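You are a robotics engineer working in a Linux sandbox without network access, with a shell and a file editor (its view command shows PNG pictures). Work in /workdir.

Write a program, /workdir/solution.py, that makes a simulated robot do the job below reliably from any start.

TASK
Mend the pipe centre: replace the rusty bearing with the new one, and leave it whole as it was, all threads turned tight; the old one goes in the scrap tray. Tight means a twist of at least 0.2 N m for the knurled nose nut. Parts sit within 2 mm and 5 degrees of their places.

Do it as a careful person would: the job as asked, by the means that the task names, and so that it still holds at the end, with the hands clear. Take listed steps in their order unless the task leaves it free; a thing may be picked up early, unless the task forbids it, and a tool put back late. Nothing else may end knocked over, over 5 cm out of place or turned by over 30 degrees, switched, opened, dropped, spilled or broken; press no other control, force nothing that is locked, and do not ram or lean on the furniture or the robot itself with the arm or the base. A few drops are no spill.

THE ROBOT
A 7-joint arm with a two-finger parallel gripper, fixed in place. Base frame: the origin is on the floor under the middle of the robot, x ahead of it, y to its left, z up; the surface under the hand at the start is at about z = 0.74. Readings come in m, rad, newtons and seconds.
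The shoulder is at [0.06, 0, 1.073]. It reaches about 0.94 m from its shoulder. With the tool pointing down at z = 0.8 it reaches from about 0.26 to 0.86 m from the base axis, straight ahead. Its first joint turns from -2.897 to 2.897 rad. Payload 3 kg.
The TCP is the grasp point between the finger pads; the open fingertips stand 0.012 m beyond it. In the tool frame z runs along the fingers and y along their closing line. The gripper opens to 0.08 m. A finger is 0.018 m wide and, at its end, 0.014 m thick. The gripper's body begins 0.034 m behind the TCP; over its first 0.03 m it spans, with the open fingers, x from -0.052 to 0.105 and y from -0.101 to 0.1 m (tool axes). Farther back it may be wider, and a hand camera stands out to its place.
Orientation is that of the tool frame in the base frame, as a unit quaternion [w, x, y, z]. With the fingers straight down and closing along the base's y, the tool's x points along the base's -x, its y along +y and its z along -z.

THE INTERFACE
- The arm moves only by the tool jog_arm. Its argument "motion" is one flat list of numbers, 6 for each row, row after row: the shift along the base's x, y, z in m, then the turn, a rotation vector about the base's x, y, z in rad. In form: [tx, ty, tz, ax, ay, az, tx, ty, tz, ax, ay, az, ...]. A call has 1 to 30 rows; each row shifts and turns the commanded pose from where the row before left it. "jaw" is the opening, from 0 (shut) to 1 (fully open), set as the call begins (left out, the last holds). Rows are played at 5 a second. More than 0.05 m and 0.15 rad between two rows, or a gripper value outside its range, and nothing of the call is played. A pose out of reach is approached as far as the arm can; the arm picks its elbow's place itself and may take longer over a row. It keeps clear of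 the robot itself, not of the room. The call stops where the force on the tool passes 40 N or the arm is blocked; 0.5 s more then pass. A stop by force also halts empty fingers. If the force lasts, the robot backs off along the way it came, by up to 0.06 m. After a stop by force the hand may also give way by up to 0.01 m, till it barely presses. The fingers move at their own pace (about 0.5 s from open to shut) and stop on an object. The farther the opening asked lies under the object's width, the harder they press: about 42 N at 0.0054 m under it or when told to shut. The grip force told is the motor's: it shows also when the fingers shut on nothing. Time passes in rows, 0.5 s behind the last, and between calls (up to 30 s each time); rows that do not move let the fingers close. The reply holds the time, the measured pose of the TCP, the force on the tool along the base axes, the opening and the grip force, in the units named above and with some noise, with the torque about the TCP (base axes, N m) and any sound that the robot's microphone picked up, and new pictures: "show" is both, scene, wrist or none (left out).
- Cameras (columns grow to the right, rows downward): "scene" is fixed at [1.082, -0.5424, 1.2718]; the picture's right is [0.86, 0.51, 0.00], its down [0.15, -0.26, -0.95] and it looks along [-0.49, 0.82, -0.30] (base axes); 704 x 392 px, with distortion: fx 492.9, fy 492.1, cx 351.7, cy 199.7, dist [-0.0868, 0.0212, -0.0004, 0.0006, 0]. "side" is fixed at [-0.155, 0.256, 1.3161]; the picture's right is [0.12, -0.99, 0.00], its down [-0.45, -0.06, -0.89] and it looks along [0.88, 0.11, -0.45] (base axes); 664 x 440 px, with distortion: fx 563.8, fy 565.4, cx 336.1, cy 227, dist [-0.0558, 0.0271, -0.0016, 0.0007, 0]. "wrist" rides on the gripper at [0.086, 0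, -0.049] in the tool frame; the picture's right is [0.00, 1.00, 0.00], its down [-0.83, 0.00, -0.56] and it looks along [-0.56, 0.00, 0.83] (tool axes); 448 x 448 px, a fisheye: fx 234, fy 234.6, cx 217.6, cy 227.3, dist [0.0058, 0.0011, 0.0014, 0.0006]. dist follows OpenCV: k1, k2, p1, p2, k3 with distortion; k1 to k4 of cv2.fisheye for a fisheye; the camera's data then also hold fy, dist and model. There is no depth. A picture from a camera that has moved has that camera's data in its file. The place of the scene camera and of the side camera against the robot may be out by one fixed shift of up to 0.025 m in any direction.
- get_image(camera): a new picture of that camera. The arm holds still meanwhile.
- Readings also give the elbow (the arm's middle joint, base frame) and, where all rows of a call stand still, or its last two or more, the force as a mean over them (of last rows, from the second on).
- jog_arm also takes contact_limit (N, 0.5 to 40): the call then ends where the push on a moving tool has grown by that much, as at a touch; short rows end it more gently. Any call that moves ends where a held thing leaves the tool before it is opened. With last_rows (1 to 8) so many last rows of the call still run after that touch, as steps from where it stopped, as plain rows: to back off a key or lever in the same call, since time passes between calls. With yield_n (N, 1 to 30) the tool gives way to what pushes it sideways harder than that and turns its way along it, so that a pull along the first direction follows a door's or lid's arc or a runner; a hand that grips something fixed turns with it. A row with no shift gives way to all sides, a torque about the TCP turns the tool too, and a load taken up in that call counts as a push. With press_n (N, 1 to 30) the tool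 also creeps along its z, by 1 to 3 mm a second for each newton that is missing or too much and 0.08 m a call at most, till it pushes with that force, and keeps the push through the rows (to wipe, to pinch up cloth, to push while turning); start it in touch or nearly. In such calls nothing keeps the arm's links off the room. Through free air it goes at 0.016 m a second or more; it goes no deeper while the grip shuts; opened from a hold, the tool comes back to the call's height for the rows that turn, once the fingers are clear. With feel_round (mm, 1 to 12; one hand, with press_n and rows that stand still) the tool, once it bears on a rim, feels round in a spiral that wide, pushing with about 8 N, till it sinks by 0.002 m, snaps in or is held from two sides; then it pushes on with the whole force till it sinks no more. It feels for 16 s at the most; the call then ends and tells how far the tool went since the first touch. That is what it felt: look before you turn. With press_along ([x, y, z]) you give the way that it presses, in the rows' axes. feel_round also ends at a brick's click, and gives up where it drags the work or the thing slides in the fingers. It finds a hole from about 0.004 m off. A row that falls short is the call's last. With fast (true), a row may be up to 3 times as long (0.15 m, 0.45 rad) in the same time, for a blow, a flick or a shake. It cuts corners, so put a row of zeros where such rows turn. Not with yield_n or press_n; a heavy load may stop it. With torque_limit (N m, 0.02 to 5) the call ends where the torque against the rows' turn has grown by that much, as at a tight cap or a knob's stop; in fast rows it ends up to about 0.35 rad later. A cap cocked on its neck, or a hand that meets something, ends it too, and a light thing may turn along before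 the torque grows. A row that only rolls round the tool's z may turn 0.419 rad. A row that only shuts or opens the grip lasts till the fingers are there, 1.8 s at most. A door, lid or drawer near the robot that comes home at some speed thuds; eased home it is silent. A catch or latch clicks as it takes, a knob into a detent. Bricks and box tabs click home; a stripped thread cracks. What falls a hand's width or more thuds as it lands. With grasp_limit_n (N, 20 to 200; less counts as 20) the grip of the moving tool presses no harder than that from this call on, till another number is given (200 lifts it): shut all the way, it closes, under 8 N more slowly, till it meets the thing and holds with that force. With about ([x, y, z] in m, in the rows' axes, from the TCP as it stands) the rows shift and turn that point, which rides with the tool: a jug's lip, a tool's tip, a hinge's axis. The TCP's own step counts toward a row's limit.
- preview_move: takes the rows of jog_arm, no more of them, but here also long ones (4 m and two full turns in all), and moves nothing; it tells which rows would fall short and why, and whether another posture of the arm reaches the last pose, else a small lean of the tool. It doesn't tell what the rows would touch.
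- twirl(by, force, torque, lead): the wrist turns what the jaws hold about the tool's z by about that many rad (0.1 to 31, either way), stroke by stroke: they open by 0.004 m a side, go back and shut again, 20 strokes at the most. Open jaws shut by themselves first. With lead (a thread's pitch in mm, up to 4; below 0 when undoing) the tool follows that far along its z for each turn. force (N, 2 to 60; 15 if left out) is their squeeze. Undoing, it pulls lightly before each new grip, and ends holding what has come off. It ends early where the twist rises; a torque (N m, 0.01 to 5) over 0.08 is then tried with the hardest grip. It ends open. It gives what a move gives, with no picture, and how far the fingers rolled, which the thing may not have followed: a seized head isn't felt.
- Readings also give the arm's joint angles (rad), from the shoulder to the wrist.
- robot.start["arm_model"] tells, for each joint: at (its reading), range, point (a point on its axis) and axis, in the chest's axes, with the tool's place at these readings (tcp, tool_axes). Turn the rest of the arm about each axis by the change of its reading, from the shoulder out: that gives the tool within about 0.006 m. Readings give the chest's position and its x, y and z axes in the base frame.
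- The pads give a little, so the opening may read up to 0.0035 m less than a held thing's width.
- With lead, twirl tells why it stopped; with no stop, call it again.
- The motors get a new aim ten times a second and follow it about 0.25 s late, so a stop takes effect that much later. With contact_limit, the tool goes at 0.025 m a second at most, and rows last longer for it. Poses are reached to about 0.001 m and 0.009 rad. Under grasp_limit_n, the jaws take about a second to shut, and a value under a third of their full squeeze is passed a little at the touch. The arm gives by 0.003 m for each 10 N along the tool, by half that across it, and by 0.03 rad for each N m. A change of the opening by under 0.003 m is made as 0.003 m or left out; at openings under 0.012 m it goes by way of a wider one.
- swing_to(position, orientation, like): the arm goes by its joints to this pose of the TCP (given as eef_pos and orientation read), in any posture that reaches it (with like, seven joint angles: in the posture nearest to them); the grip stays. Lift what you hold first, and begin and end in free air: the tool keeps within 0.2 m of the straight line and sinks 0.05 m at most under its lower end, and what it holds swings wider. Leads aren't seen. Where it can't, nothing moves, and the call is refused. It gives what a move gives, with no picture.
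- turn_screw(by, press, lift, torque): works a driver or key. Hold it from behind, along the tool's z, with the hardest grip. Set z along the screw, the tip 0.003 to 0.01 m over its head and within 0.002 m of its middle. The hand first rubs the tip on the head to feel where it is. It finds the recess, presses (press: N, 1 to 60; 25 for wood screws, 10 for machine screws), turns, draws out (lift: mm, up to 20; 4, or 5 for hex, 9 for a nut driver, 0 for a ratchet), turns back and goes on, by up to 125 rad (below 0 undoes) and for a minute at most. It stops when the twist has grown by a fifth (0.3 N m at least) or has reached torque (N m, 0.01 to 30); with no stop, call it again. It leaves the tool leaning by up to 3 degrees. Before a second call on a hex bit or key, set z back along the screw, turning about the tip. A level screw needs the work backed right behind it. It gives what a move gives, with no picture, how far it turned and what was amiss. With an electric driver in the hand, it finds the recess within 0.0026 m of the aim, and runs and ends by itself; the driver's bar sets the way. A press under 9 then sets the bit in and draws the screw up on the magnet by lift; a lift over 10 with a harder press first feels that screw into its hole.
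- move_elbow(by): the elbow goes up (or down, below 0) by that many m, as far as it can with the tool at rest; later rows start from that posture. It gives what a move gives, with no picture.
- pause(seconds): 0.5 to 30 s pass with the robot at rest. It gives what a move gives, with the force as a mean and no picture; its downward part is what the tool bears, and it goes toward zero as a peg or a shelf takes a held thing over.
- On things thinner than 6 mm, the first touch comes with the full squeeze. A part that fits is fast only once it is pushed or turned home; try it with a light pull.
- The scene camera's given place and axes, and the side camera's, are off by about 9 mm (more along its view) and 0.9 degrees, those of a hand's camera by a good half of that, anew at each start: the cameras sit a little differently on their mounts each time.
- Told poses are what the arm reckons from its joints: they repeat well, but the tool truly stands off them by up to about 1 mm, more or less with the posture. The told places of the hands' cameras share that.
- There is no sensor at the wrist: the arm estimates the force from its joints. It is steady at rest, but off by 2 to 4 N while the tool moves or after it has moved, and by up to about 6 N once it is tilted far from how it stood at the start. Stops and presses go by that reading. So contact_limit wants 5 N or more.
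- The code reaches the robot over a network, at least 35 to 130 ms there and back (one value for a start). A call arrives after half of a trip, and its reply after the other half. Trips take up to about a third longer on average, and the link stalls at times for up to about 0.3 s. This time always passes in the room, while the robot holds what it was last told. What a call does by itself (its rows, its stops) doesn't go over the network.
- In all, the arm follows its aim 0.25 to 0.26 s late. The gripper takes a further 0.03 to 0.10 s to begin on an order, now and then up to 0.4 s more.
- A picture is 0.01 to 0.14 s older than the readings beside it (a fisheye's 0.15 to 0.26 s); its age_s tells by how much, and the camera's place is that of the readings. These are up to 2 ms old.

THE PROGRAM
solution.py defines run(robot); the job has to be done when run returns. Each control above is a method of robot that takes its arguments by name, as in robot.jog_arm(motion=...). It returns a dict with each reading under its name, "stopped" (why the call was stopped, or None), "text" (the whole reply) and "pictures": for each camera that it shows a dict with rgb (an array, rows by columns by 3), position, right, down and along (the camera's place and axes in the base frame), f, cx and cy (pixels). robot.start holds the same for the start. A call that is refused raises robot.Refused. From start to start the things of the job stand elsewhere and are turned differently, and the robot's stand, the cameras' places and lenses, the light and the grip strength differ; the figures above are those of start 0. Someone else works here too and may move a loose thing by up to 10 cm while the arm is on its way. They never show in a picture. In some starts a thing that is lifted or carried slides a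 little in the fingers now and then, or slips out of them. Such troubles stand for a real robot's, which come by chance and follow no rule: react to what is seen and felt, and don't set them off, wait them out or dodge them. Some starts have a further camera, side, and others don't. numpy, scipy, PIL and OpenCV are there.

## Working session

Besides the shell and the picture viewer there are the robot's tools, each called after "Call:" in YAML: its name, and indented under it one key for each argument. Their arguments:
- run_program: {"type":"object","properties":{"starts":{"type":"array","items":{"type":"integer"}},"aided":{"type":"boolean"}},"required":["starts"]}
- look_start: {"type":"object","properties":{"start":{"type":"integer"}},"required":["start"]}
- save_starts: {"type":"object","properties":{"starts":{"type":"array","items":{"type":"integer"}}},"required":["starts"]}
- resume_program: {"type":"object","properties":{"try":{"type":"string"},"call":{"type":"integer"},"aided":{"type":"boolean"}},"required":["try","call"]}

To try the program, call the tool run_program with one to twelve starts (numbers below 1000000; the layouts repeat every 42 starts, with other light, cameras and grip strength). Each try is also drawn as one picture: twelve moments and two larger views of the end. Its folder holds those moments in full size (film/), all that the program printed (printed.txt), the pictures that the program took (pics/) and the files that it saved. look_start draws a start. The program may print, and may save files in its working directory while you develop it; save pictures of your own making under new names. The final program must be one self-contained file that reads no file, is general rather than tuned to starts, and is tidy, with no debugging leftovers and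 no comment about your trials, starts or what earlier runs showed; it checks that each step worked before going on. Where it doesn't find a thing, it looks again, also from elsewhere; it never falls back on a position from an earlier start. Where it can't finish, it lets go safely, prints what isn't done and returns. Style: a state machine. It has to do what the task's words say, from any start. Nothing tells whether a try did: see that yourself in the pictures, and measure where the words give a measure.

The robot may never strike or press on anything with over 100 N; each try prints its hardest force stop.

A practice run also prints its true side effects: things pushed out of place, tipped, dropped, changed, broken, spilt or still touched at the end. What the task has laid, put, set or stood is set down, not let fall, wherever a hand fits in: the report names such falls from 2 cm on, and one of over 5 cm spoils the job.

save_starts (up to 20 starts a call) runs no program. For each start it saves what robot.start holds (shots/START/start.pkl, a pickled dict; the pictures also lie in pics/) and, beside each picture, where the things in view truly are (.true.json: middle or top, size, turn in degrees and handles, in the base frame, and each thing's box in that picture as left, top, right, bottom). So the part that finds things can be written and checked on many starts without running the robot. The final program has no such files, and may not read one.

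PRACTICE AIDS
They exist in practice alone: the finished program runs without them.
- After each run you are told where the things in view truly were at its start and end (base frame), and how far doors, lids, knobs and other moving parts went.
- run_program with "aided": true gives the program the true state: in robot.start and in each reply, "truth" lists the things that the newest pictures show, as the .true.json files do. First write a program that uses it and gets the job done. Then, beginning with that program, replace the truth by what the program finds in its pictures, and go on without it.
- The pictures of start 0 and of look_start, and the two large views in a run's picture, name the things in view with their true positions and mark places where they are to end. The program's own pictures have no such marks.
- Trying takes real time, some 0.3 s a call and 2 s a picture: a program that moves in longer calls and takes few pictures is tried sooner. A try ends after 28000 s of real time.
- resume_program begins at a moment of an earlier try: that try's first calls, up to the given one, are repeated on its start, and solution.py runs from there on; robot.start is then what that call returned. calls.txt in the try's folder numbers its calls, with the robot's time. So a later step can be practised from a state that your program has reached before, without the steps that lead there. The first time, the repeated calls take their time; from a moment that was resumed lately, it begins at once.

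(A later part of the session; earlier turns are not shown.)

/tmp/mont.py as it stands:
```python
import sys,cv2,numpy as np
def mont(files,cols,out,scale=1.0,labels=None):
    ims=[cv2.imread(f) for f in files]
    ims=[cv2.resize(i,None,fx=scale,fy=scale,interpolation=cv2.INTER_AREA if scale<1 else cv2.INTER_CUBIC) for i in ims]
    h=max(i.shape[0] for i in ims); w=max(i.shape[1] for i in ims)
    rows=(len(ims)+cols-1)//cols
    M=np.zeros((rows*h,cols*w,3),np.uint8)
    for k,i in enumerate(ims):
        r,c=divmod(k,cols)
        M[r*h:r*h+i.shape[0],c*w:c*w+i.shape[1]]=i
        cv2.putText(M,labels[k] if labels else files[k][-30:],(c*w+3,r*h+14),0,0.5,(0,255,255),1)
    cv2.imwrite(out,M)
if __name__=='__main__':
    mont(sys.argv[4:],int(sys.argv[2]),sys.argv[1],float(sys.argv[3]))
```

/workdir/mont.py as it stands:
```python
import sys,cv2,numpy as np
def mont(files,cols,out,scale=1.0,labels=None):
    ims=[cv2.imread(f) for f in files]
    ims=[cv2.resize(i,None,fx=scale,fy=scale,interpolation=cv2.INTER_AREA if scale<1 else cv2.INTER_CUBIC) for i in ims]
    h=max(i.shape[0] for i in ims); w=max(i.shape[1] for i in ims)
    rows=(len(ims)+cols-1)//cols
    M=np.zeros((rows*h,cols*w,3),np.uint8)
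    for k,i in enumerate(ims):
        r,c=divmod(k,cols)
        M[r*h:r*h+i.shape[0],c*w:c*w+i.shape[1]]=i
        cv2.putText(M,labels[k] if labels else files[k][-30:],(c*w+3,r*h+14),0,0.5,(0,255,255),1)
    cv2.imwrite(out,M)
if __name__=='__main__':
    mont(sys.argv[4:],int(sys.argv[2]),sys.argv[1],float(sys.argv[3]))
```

View /workdir/pics/m1.png

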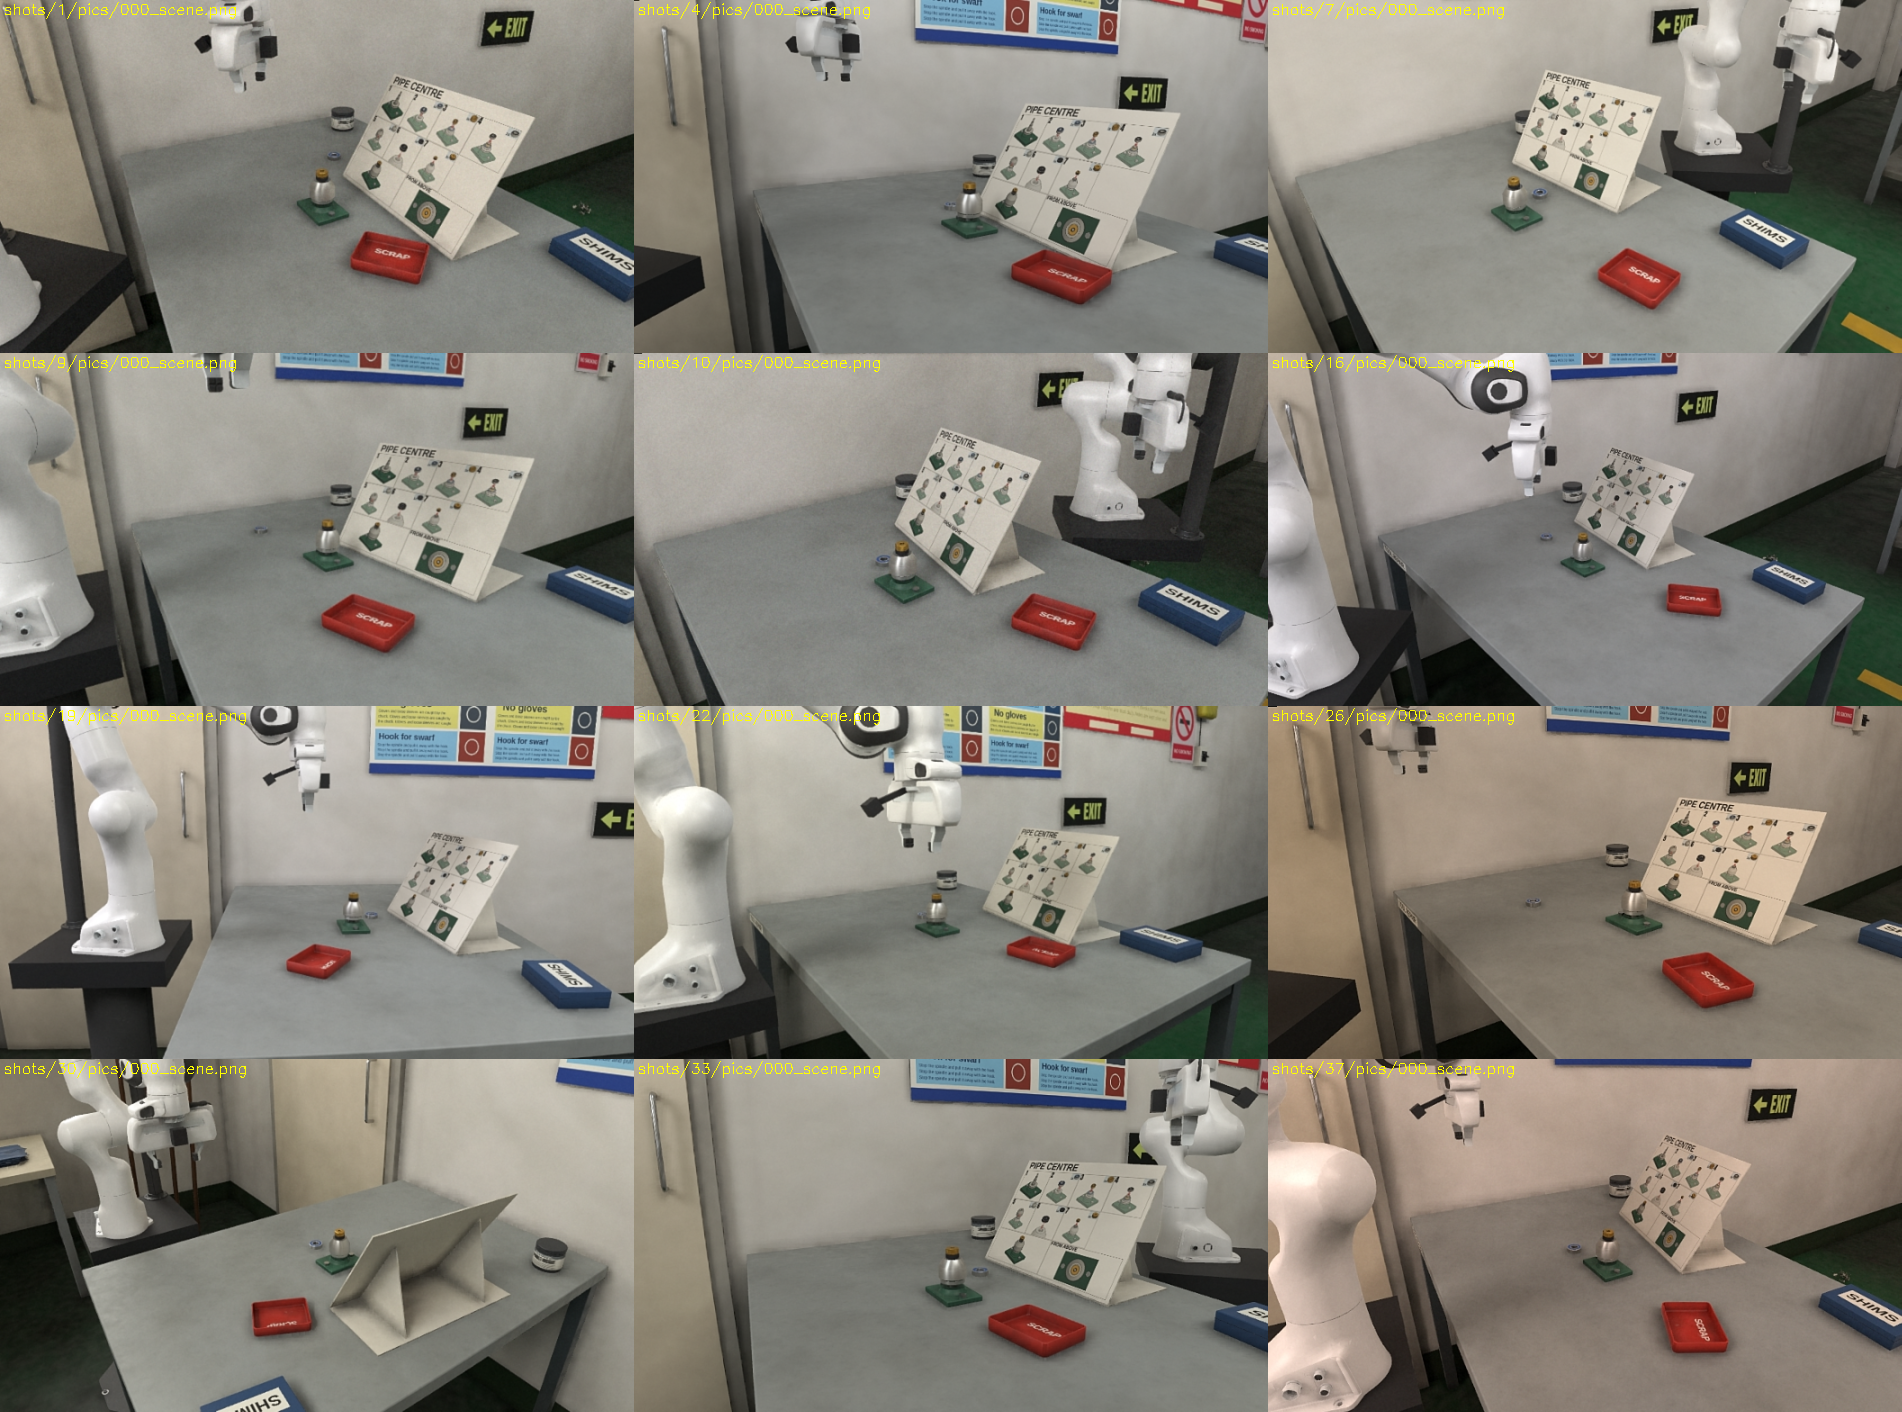

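View /workdir/pics/m2.png

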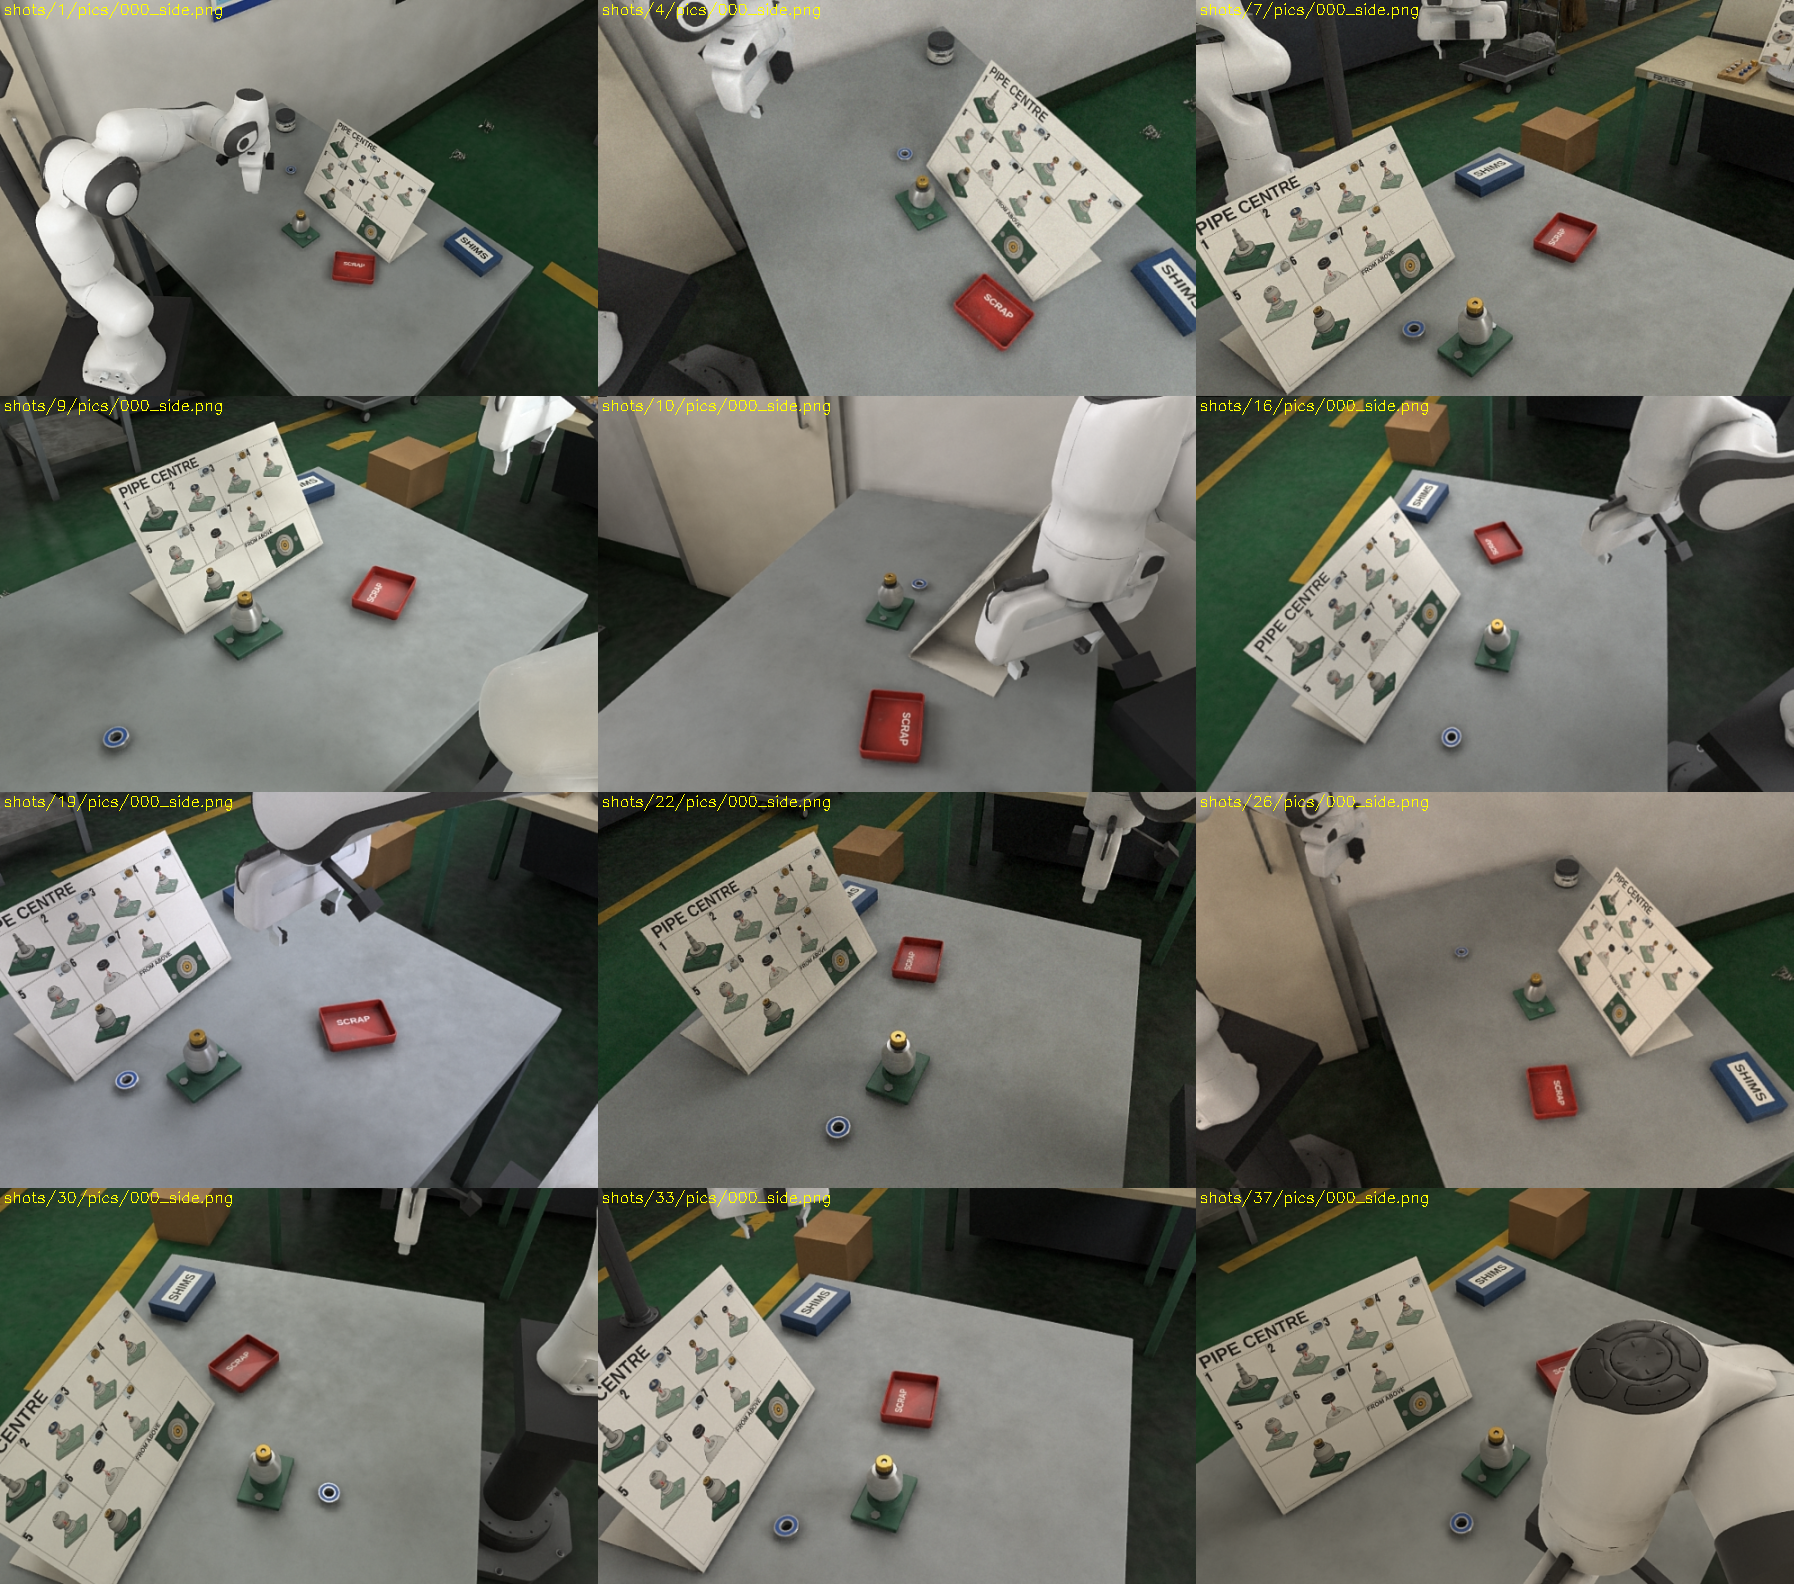

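View /workdir/pics/m3.png

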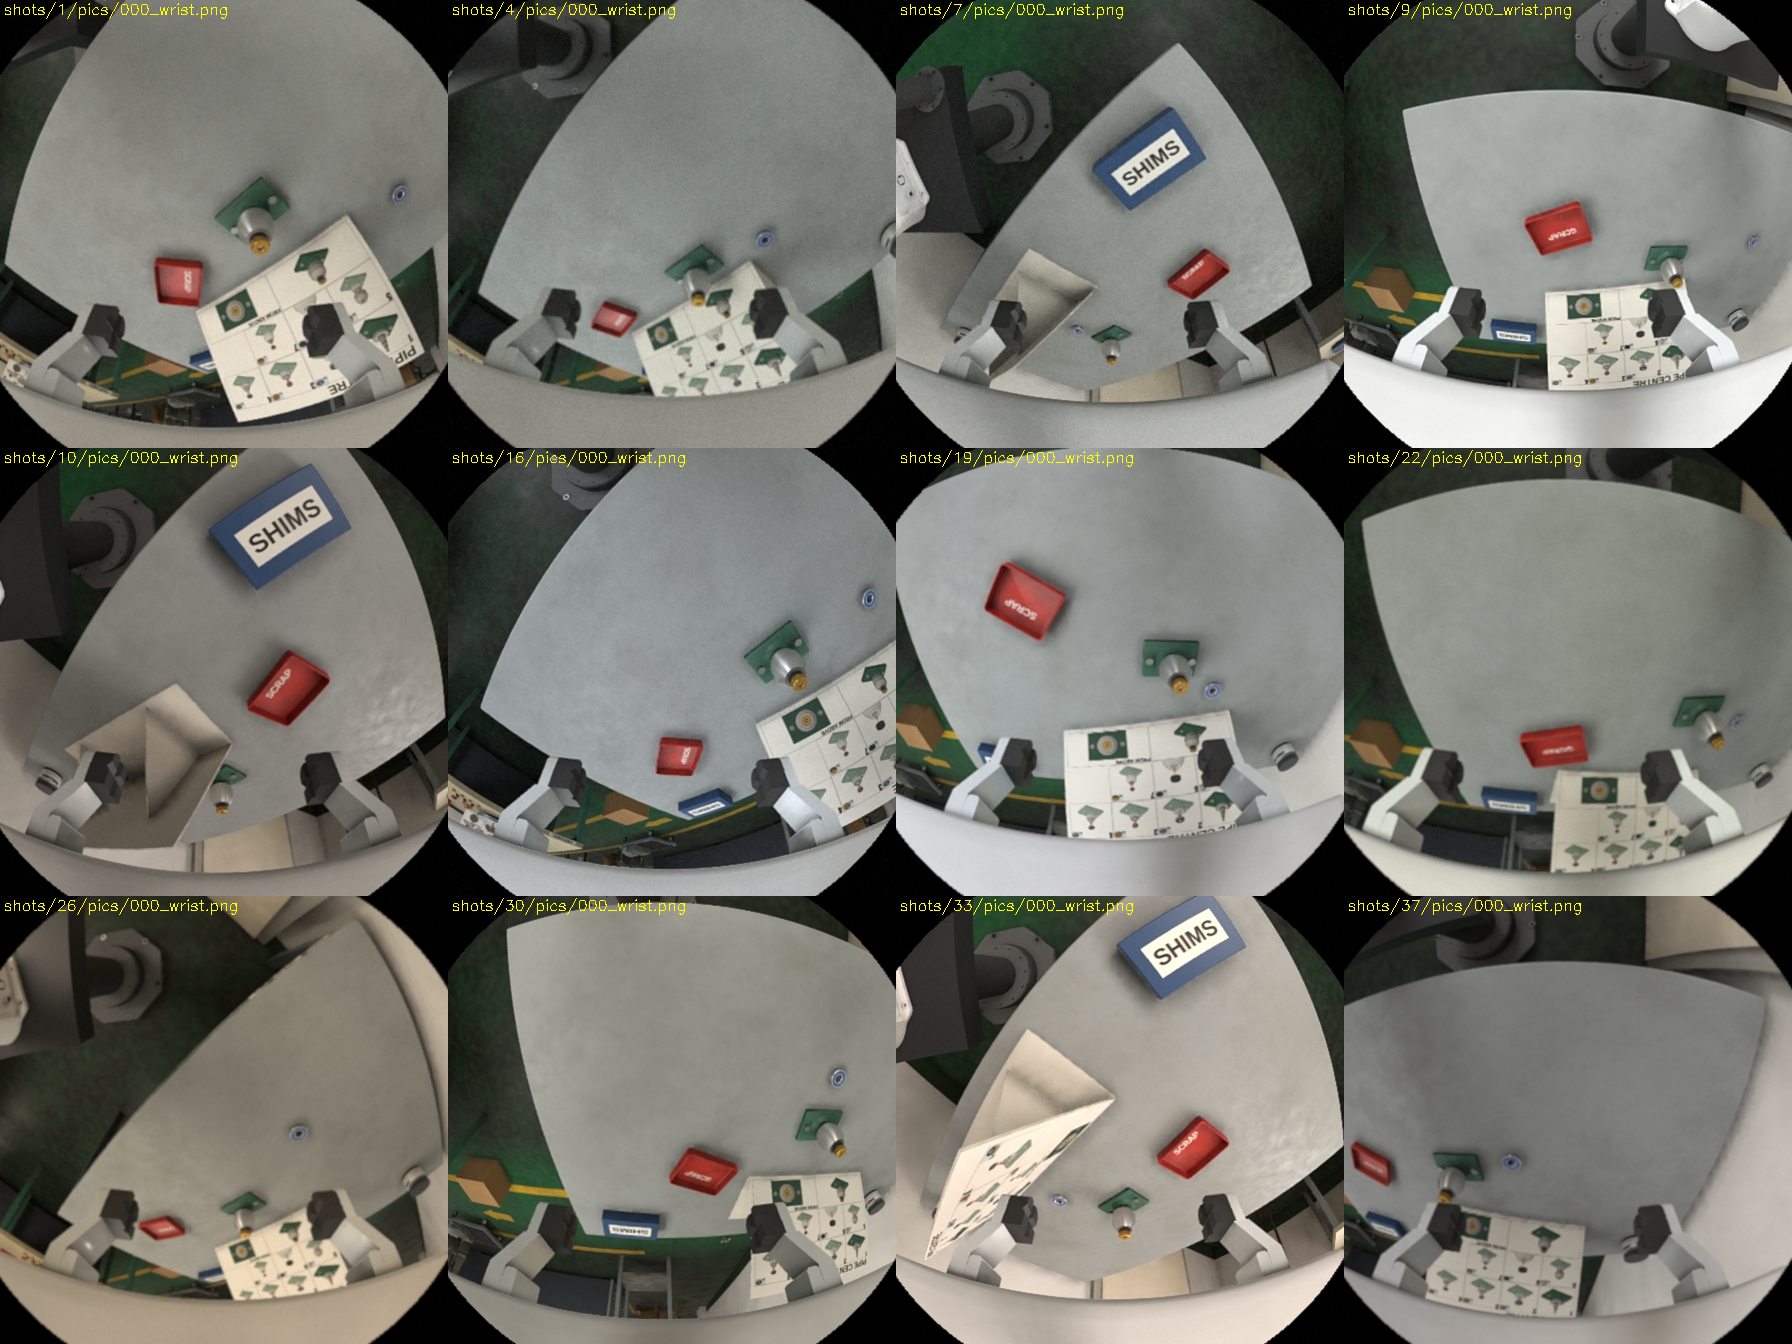

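```bash
cd /workdir && python3 -c "
import cv2
a=cv2.imread('shots/7/pics/000_side.png')[130:440,0:330]
b=cv2.imread('shots/37/pics/000_side.png')[60:370,0:330]
import numpy as np
cv2.imwrite('pics/z.png',cv2.resize(np.hstack([a,b]),None,fx=3,fy=3,interpolation=cv2.INTER_CUBIC))"
```

```text
(no output)
```

View /workdir/pics/z.png

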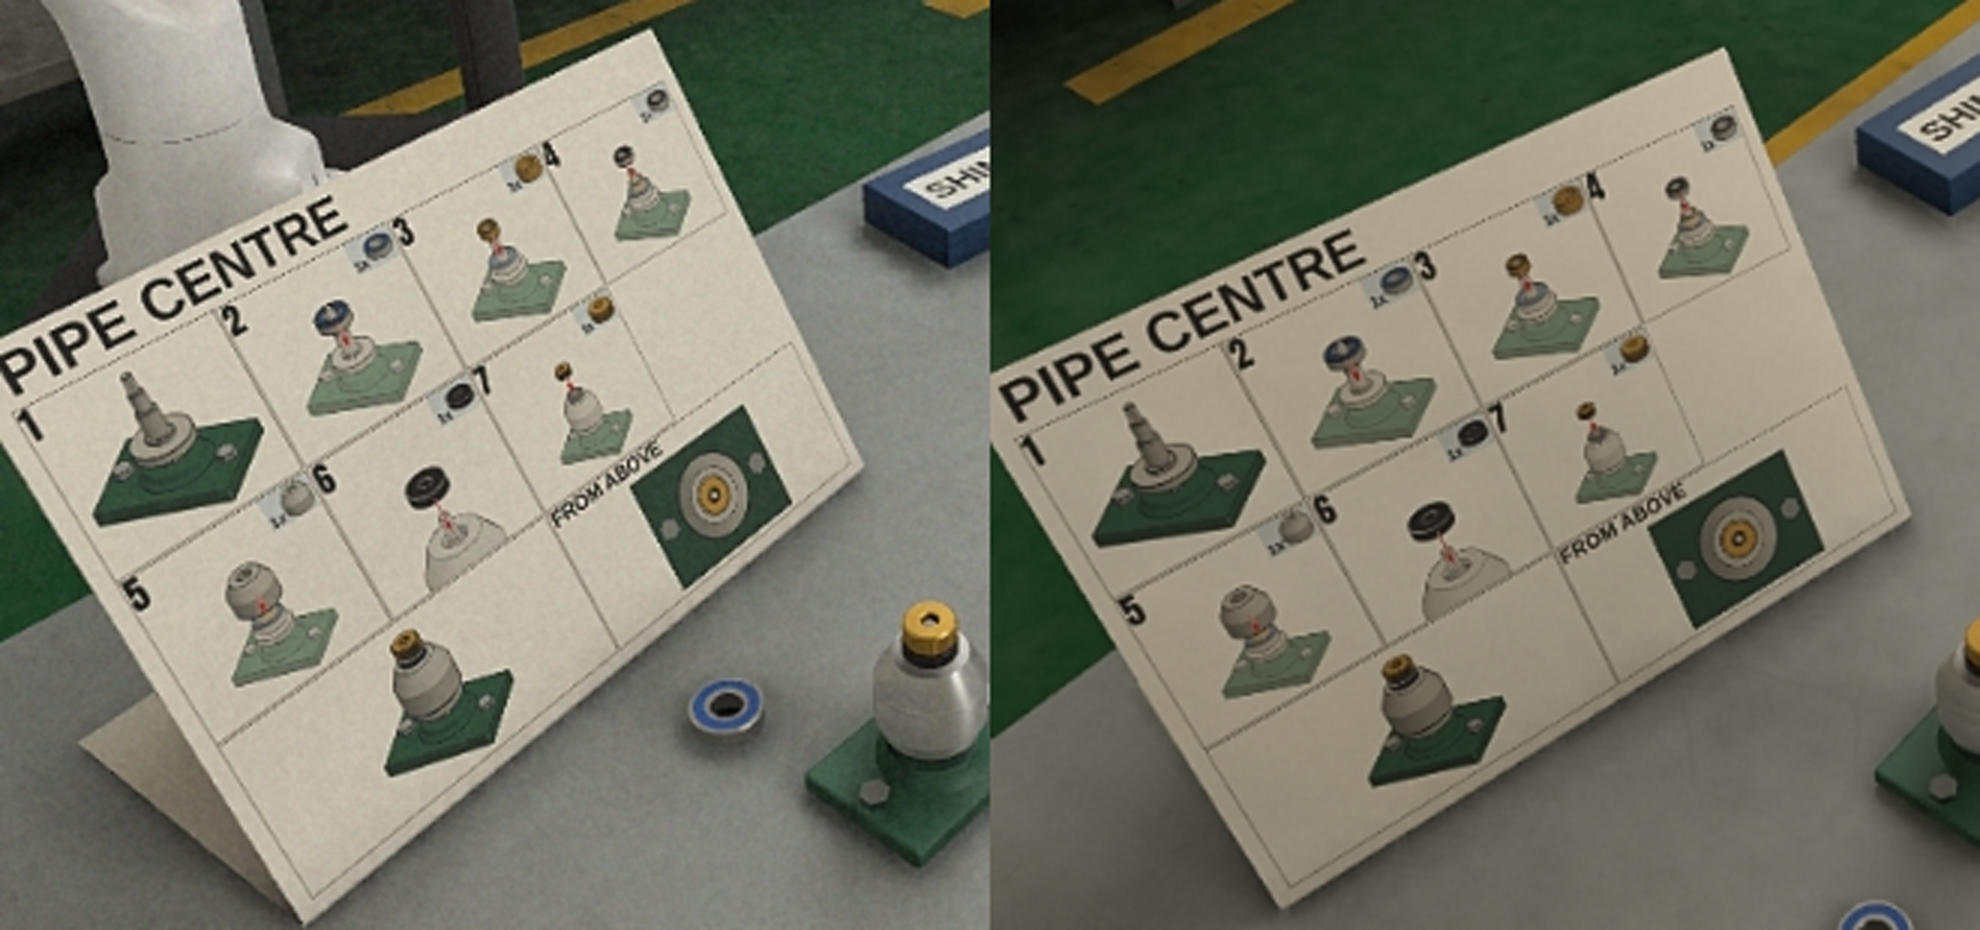

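```bash
cd /workdir && cat > xlib.py <<'E'
import numpy as np, cv2, pickle, json
from scipy.spatial.transform import Rotation as Rot
np.set_printoptions(precision=4, suppress=True, linewidth=200)
DOWN = np.diag([-1., 1., -1.])
def Rz(a): return Rot.from_rotvec([0,0,a]).as_matrix()
def down(yaw): return Rz(yaw) @ DOWN
def rmat(q): return Rot.from_quat([q[1],q[2],q[3],q[0]]).as_matrix()
class X:
    def __init__(s, robot):
        s.r=robot; s.last=robot.start; s.n=0; s.log=[]
    @property
    def p(s): return np.array(s.last['eef_pos'])
    @property
    def R(s): return rmat(s.last['orientation'])
    @property
    def yaw(s):
        M=s.R@DOWN; return np.arctan2(M[1,0],M[0,0])
    def call(s,name,tag='',**k):
        r=getattr(s.r,name)(**k); 
        if 'eef_pos' in r: s.last=r
        extra=[l for l in r['text'].split('\n') if not l.startswith(('clock','eef_pos','orientation','ft_force','wrist_torque','width','finger_force','joint angles','elbow','chest','truth'))]
        print(f"[{name} {tag}] t={r.get('clock')} p={r.get('eef_pos')} yaw={s.yaw:.3f} F={r.get('ft_force')} T={r.get('wrist_torque')} w={r.get('width')} g={r.get('finger_force')} stop={r.get('stopped')}", extra)
        s.log.append((name,tag,k,r))
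        return r
    def go(s,p=None,yaw=None,R=None,step=0.04,astep=0.14,tag='',**k):
        p=s.p if p is None else np.array(p,float)
        if R is None: R=down(s.yaw if yaw is None else yaw)
        d=p-s.p; a=Rot.from_matrix(R@s.R.T).as_rotvec()
        n=int(max(1,np.ceil(np.linalg.norm(d)/step),np.ceil(np.linalg.norm(a)/astep)))
        row=list(np.r_[d,a]/n)
        while n>0:
            m=min(n,30); n-=m
            r=s.call('jog_arm',tag,motion=[float(v) for v in row*m],**k)
            if r['stopped']: break
        return r
    def still(s,n=3,tag='',**k): return s.call('jog_arm',tag,motion=[0.]*6*n,**k)
    def truth(s,r=None):
        r=r or s.last
        T=r.get('truth')
        return {t['name']:t for t in T} if T else {}
    def save(s): pickle.dump(s.log,open('log.pkl','wb'))
E
cat > exp1.py <<'E'
def run(robot):
    x=X(robot)
    print(robot.start.keys()); print(robot.start['truth'])
    T=x.truth()
    c=np.array(T['knurled nose nut']['centre'])
    try:
        x.go(c+[0,0,.15],yaw=0,tag='over',show='wrist')
        x.go(c+[0,0,.05],yaw=0,tag='over',show='wrist')
        x.go(c+[0,0,.03],yaw=0,tag='over',show='wrist')
        x.go(c+[0,0,.03],yaw=1.57,tag='over',show='wrist')
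        x.go(c+[0,0,.03],yaw=-1.57,tag='over',show='wrist')
        x.go(c+[0,0,.03],yaw=0,tag='over',jaw=0.5)
        x.go(c+[0,0,.008],yaw=0,tag='at',show='both')
        x.still(3,'pre')
        x.still(5,'grip',jaw=0.0,grasp_limit_n=40)
        x.still(3,'gripped',show='wrist')
        print(x.last['text'])
        x.still(3,'open',jaw=0.5)
        x.go(c+[0.001,0.001,.008],yaw=0,tag='at off')
        x.still(3,'pre')
        x.still(5,'grip',jaw=0.0,grasp_limit_n=40)
        x.still(3,'gripped')
        x.still(3,'open',jaw=0.5)
        x.go(c+[0.0,0.0,.008],yaw=0,tag='at')
        r=x.call('twirl',by=-31,force=40,lead=-1.25)
        print(r['text'])
        x.still(3,'after',show='both')
        print(x.truth())
    finally:
        x.save()
E
cat xlib.py exp1.py > solution.py
```

```text
(no output)
```

Call:
run_program:
  starts: [19]
  aided: true

```text
start 19: the program ran to its end; ended at 32 s after 19 calls; force stops 0; side effects: none; picture: runs/004_start19/film.png
truly, at the start (base frame, m): new bearing middle [0.718, 0.21, 0.746], turned 135.0 degrees; centre cone middle [0.64, 0.1, 0.802], turned -90.0 degrees; retaining collar middle [0.64, 0.1, 0.828], turned -90.0 degrees; knurled nose nut middle [0.64, 0.1, 0.838], turned -90.0 degrees; centre scrap top [0.517, -0.174, 0.744], turned -124.0 degrees; scrap tray middle [0.517, -0.174, 0.752], turned -124.0 degrees
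truly, at the end (base frame, m): new bearing middle [0.718, 0.21, 0.746], turned 135.0 degrees; centre cone middle [0.64, 0.1, 0.802], turned -90.0 degrees; retaining collar middle [0.64, 0.1, 0.828], turned -90.0 degrees; knurled nose nut middle [0.64, 0.1, 0.838], turned -90.0 degrees; centre scrap top [0.517, -0.174, 0.744], turned -124.0 degrees; leaflet middle [0.912, 0.083, 0.873], turned -81.0 degrees; scrap tray middle [0.517, -0.174, 0.752], turned -124.0 degrees
.7] T=[-0.05, 0.0, -0.1] w=0.04 g=0.2 stop=None ['mean force: [-0.53, 0.02, 0.52]', "joints allow a turn about the tool's z of: [5.76, 0.0]"]
[jog_arm at] t=28.0 p=[0.6399, 0.099, 0.8676] yaw=-1.708 F=[-0.5, -0.1, 0.5] T=[-0.03, 0.0, -0.09] w=0.04 g=0.0 stop=None ['out of reach, approached as far as the arm can: row 1 (row 1: joint 7 at its end (1 is at the shoulder); short by 0.002 m and 0.14 rad)', "joints allow a turn about the tool's z of: [5.76, 0.0]"]
[twirl ] t=30.5 p=[0.6399, 0.099, 0.8676] yaw=-1.708 F=[-0.5, 0.0, 0.4] T=[-0.04, 0.02, -0.11] w=0.0 g=33.3 stop=the jaws are shut, and hold nothing ['mean force: [-0.52, 0.04, 0.53]', 'fingers rolled: 0.0', 'strokes: 0', 'stopped: the jaws are shut, and hold nothing']
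clock: 30.5
eef_pos: [0.6399, 0.099, 0.8676]
orientation: [0.001, 0.754, 0.657, -0.001]
ft_force: [-0.5, 0.0, 0.4]
mean force: [-0.52, 0.04, 0.53]
wrist_torque: [-0.04, 0.02, -0.11]
width: 0.0
finger_force: 33.3
joint angles: [-1.035, 1.468, 1.52, 1.969, -1.496, 1.487, -3.646]
elbow: [0.2921, -0.2289, 1.1011]
chest position: [-0.0002, 0.0001, 1.0731]
chest axes: [[1.0, 0.0, 0.0], [0.0, 1.0, 0.0], [0.0, 0.0, 1.0]]
fingers rolled: 0.0
strokes: 0
stopped: the jaws are shut, and hold nothing
[jog_arm after] t=31.7 p=[0.6399, 0.099, 0.8676] yaw=-1.708 F=[-0.6, 0.1, 0.6] T=[-0.06, 0.0, -0.1] w=0.0 g=34.0 stop=None ['mean force: [-0.5, 0.04, 0.5]', "joints allow a turn about the tool's z of: [5.76, 0.0]"]
{'new bearing': {'name': 'new bearing', 'centre': [0.718, 0.21, 0.746], 'size': [0.04, 0.04, 0.012], 'yaw': 135.0, 'tilt': 0, 'foot_top_z': [0.74, 0.752]}, 'centre cone': {'name': 'centre cone', 'centre': [0.64, 0.1, 0.802], 'size': [0.058, 0.058, 0.041], 'yaw': -90.0, 'tilt': 0, 'foot_top_z': [0.782, 0.823]}, 'retaining collar': {'name': 'retaining collar', 'centre': [0.64, 0.1, 0.828], 'size': [0.028, 0.028, 0.008], 'yaw': -90.0, 'tilt': 0, 'foot_top_z': [0.824, 0.832]}, 'knurled nose nut': {'name': 'knurled nose nut', 'centre': [0.64, 0.1, 0.838], 'size': [0.026, 0.026, 0.012], 'yaw': -90.0, 'tilt': 0, 'foot_top_z': [0.832, 0.844]}, 'centre scrap': {'name': 'centre scrap', 'top': [0.517, -0.174, 0.744], 'size': [0.124, 0.094], 'yaw': -124.0}, 'leaflet': {'name': 'leaflet', 'centre': [0.912, 0.083, 0.873], 'size': [0.42, 0.193, 0.265], 'yaw': -81.0, 'tilt': 0, 'foot_top_z': [0.74, 1.005]}, 'scrap tray': {'name': 'scrap tray', 'centre': [0.517, -0.174, 0.752], 'size': [0.13, 0.1, 0.025], 'yaw': -124.0, 'tilt': 0, 'foot_top_z': [0.74, 0.765]}}
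```

```bash
cd /workdir && cut -c1-420 runs/004_start19/printed.txt | head -22; ls runs/004_start19 runs/004_start19/pics; cat runs/004_start19/calls.txt | cut -c1-150 | head -8
```

```text
dict_keys(['stopped', 'text', 'clock', 'eef_pos', 'orientation', 'ft_force', 'wrist_torque', 'width', 'finger_force', 'joint angles', 'elbow', 'chest position', 'chest axes', 'truth', 'pictures', 'arm_model'])
[{'name': 'new bearing', 'centre': [0.718, 0.21, 0.746], 'size': [0.04, 0.04, 0.012], 'yaw': 135.0, 'tilt': 0, 'foot_top_z': [0.74, 0.752]}, {'name': 'centre cone', 'centre': [0.64, 0.1, 0.802], 'size': [0.058, 0.058, 0.041], 'yaw': -90.0, 'tilt': 0, 'foot_top_z': [0.782, 0.823]}, {'name': 'retaining collar', 'centre': [0.64, 0.1, 0.828], 'size': [0.028, 0.028, 0.008], 'yaw': -90.0, 'tilt': 0, 'foot_top_z': [0.824, 0
[jog_arm over] t=1.8 p=[0.6403, 0.1001, 0.988] yaw=-0.000 F=[-0.4, 0.4, 0.7] T=[-0.08, -0.04, -0.13] w=0.0799 g=0.0 stop=None ["joints allow a turn about the tool's z of: [1.92, -3.84]"]
[jog_arm over] t=3.1 p=[0.6401, 0.1001, 0.8887] yaw=0.000 F=[-0.3, 0.6, 2.8] T=[-0.09, 0.02, -0.02] w=0.0799 g=0.1 stop=None ["joints allow a turn about the tool's z of: [2.443, -4.363]"]
[jog_arm over] t=3.9 p=[0.6399, 0.1003, 0.868] yaw=0.000 F=[-0.9, 0.5, 0.8] T=[-0.32, -0.05, 0.03] w=0.0799 g=0.1 stop=None ["joints allow a turn about the tool's z of: [2.443, -4.363]"]
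[jog_arm over] t=7.0 p=[0.6395, 0.0996, 0.8672] yaw=1.574 F=[-0.7, 0.7, 0.9] T=[-0.03, 0.04, 0.0] w=0.0799 g=0.1 stop=None ["joints allow a turn about the tool's z of: [4.014, -2.793]"]
[jog_arm over] t=12.6 p=[0.6399, 0.099, 0.8679] yaw=-1.708 F=[-0.7, -0.1, 0.3] T=[-0.12, -0.01, -0.05] w=0.0799 g=0.1 stop=None ['out of reach, approached as far as the arm can: row 23 (row 23: joint 7 at its end (1 is at the shoulder); short by 0.0 m and 0.14 rad)', "joints allow a turn about the tool's z of: [5.76, 0.0]"]
[jog_arm over] t=14.0 p=[0.6399, 0.099, 0.8676] yaw=-1.708 F=[-0.4, 0.0, 0.6] T=[-0.05, 0.03, -0.1] w=0.04 g=0.0 stop=None ['out of reach, approached as far as the arm can: row 1 (row 1: joint 7 at its end (1 is at the shoulder); short by 0.0 m and 0.14 rad)', "joints allow a turn about the tool's z of: [5.76, 0.0]"]
[jog_arm at] t=14.8 p=[0.6399, 0.099, 0.8676] yaw=-1.708 F=[-0.4, 0.0, 0.5] T=[-0.06, 0.03, -0.11] w=0.04 g=0.1 stop=None ['out of reach, approached as far as the arm can: row 1 (row 1: joint 7 at its end (1 is at the shoulder); short by 0.002 m and 0.14 rad)', "joints allow a turn about the tool's z of: [5.76, 0.0]"]
[jog_arm pre] t=16.1 p=[0.6399, 0.099, 0.8676] yaw=-1.708 F=[-0.6, 0.1, 0.6] T=[-0.06, 0.01, -0.09] w=0.04 g=0.0 stop=None ['mean force: [-0.5, 0.08, 0.53]', "joints allow a turn about the tool's z of: [5.76, 0.0]"]
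[jog_arm grip] t=17.9 p=[0.6399, 0.099, 0.8676] yaw=-1.708 F=[-0.5, 0.0, 0.5] T=[-0.04, 0.01, -0.11] w=0.0 g=33.6 stop=None ['mean force: [-0.52, 0.07, 0.52]', "joints allow a turn about the tool's z of: [5.76, 0.0]"]
[jog_arm gripped] t=19.1 p=[0.6399, 0.099, 0.8676] yaw=-1.708 F=[-0.6, 0.0, 0.6] T=[-0.05, 0.0, -0.11] w=0.0 g=33.1 stop=None ['mean force: [-0.52, 0.07, 0.53]', "joints allow a turn about the tool's z of: [5.76, 0.0]"]
clock: 19.1
eef_pos: [0.6399, 0.099, 0.8676]
orientation: [0.001, 0.754, 0.657, -0.001]
ft_force: [-0.6, 0.0, 0.6]
mean force: [-0.52, 0.07, 0.53]
wrist_torque: [-0.05, 0.0, -0.11]
width: 0.0
finger_force: 33.1
joint angles: [-1.035, 1.468, 1.52, 1.969, -1.496, 1.487, -3.646]
elbow: [0.2921, -0.2289, 1.1011]
runs/004_start19:
calls.txt
film
film.png
log.pkl
pics
printed.txt
solution.py

runs/004_start19/pics:
000_scene.json
000_scene.png
000_side.json
000_side.png
000_wrist.json
000_wrist.png
001_wrist.json
001_wrist.png
002_wrist.json
002_wrist.png
003_wrist.json
003_wrist.png
004_wrist.json
004_wrist.png
006_wrist.json
006_wrist.png
009_scene.json
009_scene.png
009_wrist.json
009_wrist.png
012_wrist.json
012_wrist.png
023_scene.json
023_scene.png
023_wrist.json
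023_wrist.png
1 1.8 s jog_arm
2 3.1 s jog_arm
3 3.9 s jog_arm
4 7.0 s jog_arm
5 12.6 s jog_arm
6 14.0 s jog_arm
7 14.8 s jog_arm
8 16.1 s jog_arm
```

```bash
cd /workdir && python3 mont.py pics/m.png 2 1.6 runs/004_start19/pics/00{1,2,3,4}_wrist.png
```

```text
(no output)
```

View /workdir/pics/m.png

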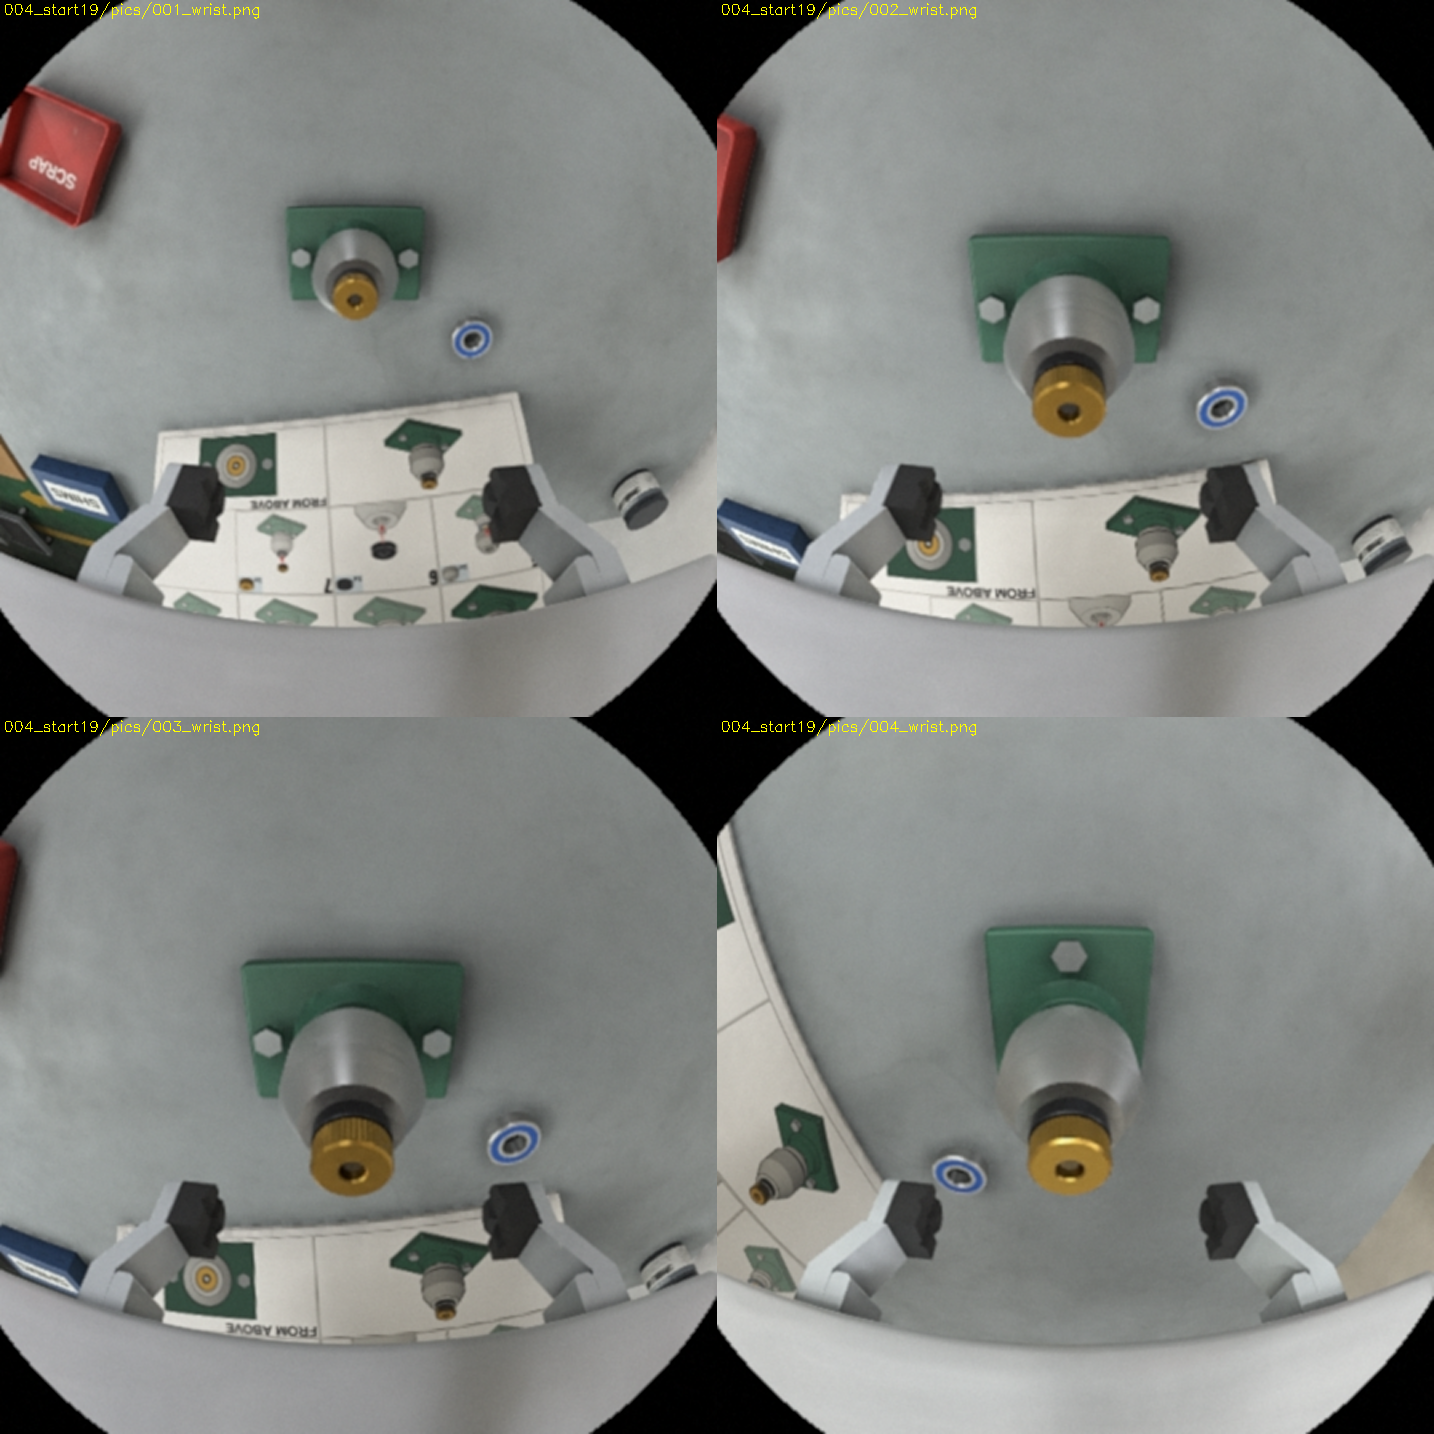

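```bash
cd /workdir && python3 - <<'E'
s=open('xlib.py').read()
s=s.replace("""        M=s.R@DOWN; return np.arctan2(M[1,0],M[0,0])""","""        M=s.R@DOWN; a=np.arctan2(M[1,0],M[0,0]); q=s.last['joint angles']; b=q[0]+q[2]-q[6]
        return a+2*np.pi*np.round((b-a)/(2*np.pi))""")
s=s.replace("""        if R is None: R=down(s.yaw if yaw is None else yaw)
        d=p-s.p; a=Rot.from_matrix(R@s.R.T).as_rotvec()
""","""        d=p-s.p
        if R is None:
            dy=0 if yaw is None else yaw-s.yaw
            tilt=Rot.from_matrix(down(s.yaw)@s.R.T).as_rotvec()
            a=np.array([0,0,dy])+(tilt if abs(dy)<0.3 else 0)
        else: a=Rot.from_matrix(R@s.R.T).as_rotvec()
""")
s=s.replace("""stop={r.get('stopped')}", extra)""","""tilt={s.R[:2,2]} stop={r.get('stopped')}", extra)""")
s=s.replace("'chest','truth'))","'chest','truth','joints allow'))")
open('xlib.py','w').write(s)
E
cat > exp1.py <<'E'
def run(robot):
    x=X(robot)
    T=x.truth()
    c=np.array(T['knurled nose nut']['centre'])
    try:
        x.go(c+[0,0,.15],yaw=0,tag='over')
        x.go(c+[0,0,.03],yaw=0,tag='over',jaw=0.5)
        x.go(c+[0,0,.008],yaw=0,tag='at')
        for i in range(3): x.go(c+[0,0,.008],yaw=0,tag='fine')
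        for i in range(4): x.call('jog_arm','step',motion=[0.0002,0.0002,0.0002,0,0,0])
        for i in range(4): x.call('jog_arm','step',motion=[-0.0002,-0.0002,-0.0002,0,0,0])
        x.go(c+[0,0,.008],yaw=0,tag='at',show='wrist')
        x.still(3,'pre')
        x.still(5,'grip',jaw=0.0,grasp_limit_n=40)
        x.still(3,'gripped',show='wrist')
        x.still(3,'open',jaw=0.5)
        x.go(c+[0.001,0.001,.008],yaw=0,tag='at off')
        x.still(3,'pre')
        x.still(5,'grip',jaw=0.0,grasp_limit_n=40)
        x.still(3,'gripped')
        x.still(3,'open',jaw=0.5)
        x.go(c+[0.0,0.0,.008],yaw=0,tag='at')
        x.go(c+[0.0,0.0,.008],yaw=0,tag='at')
        for i in range(3):
            r=x.call('twirl',by=-31,force=40,lead=-1.25)
            print(r['joint angles'])
            x.still(3,'after',show='wrist')
            print(x.truth()['knurled nose nut'])
            if r['stopped']: break
    finally:
        x.save()
E
cat xlib.py exp1.py > solution.py
```

```text
(no output)
```

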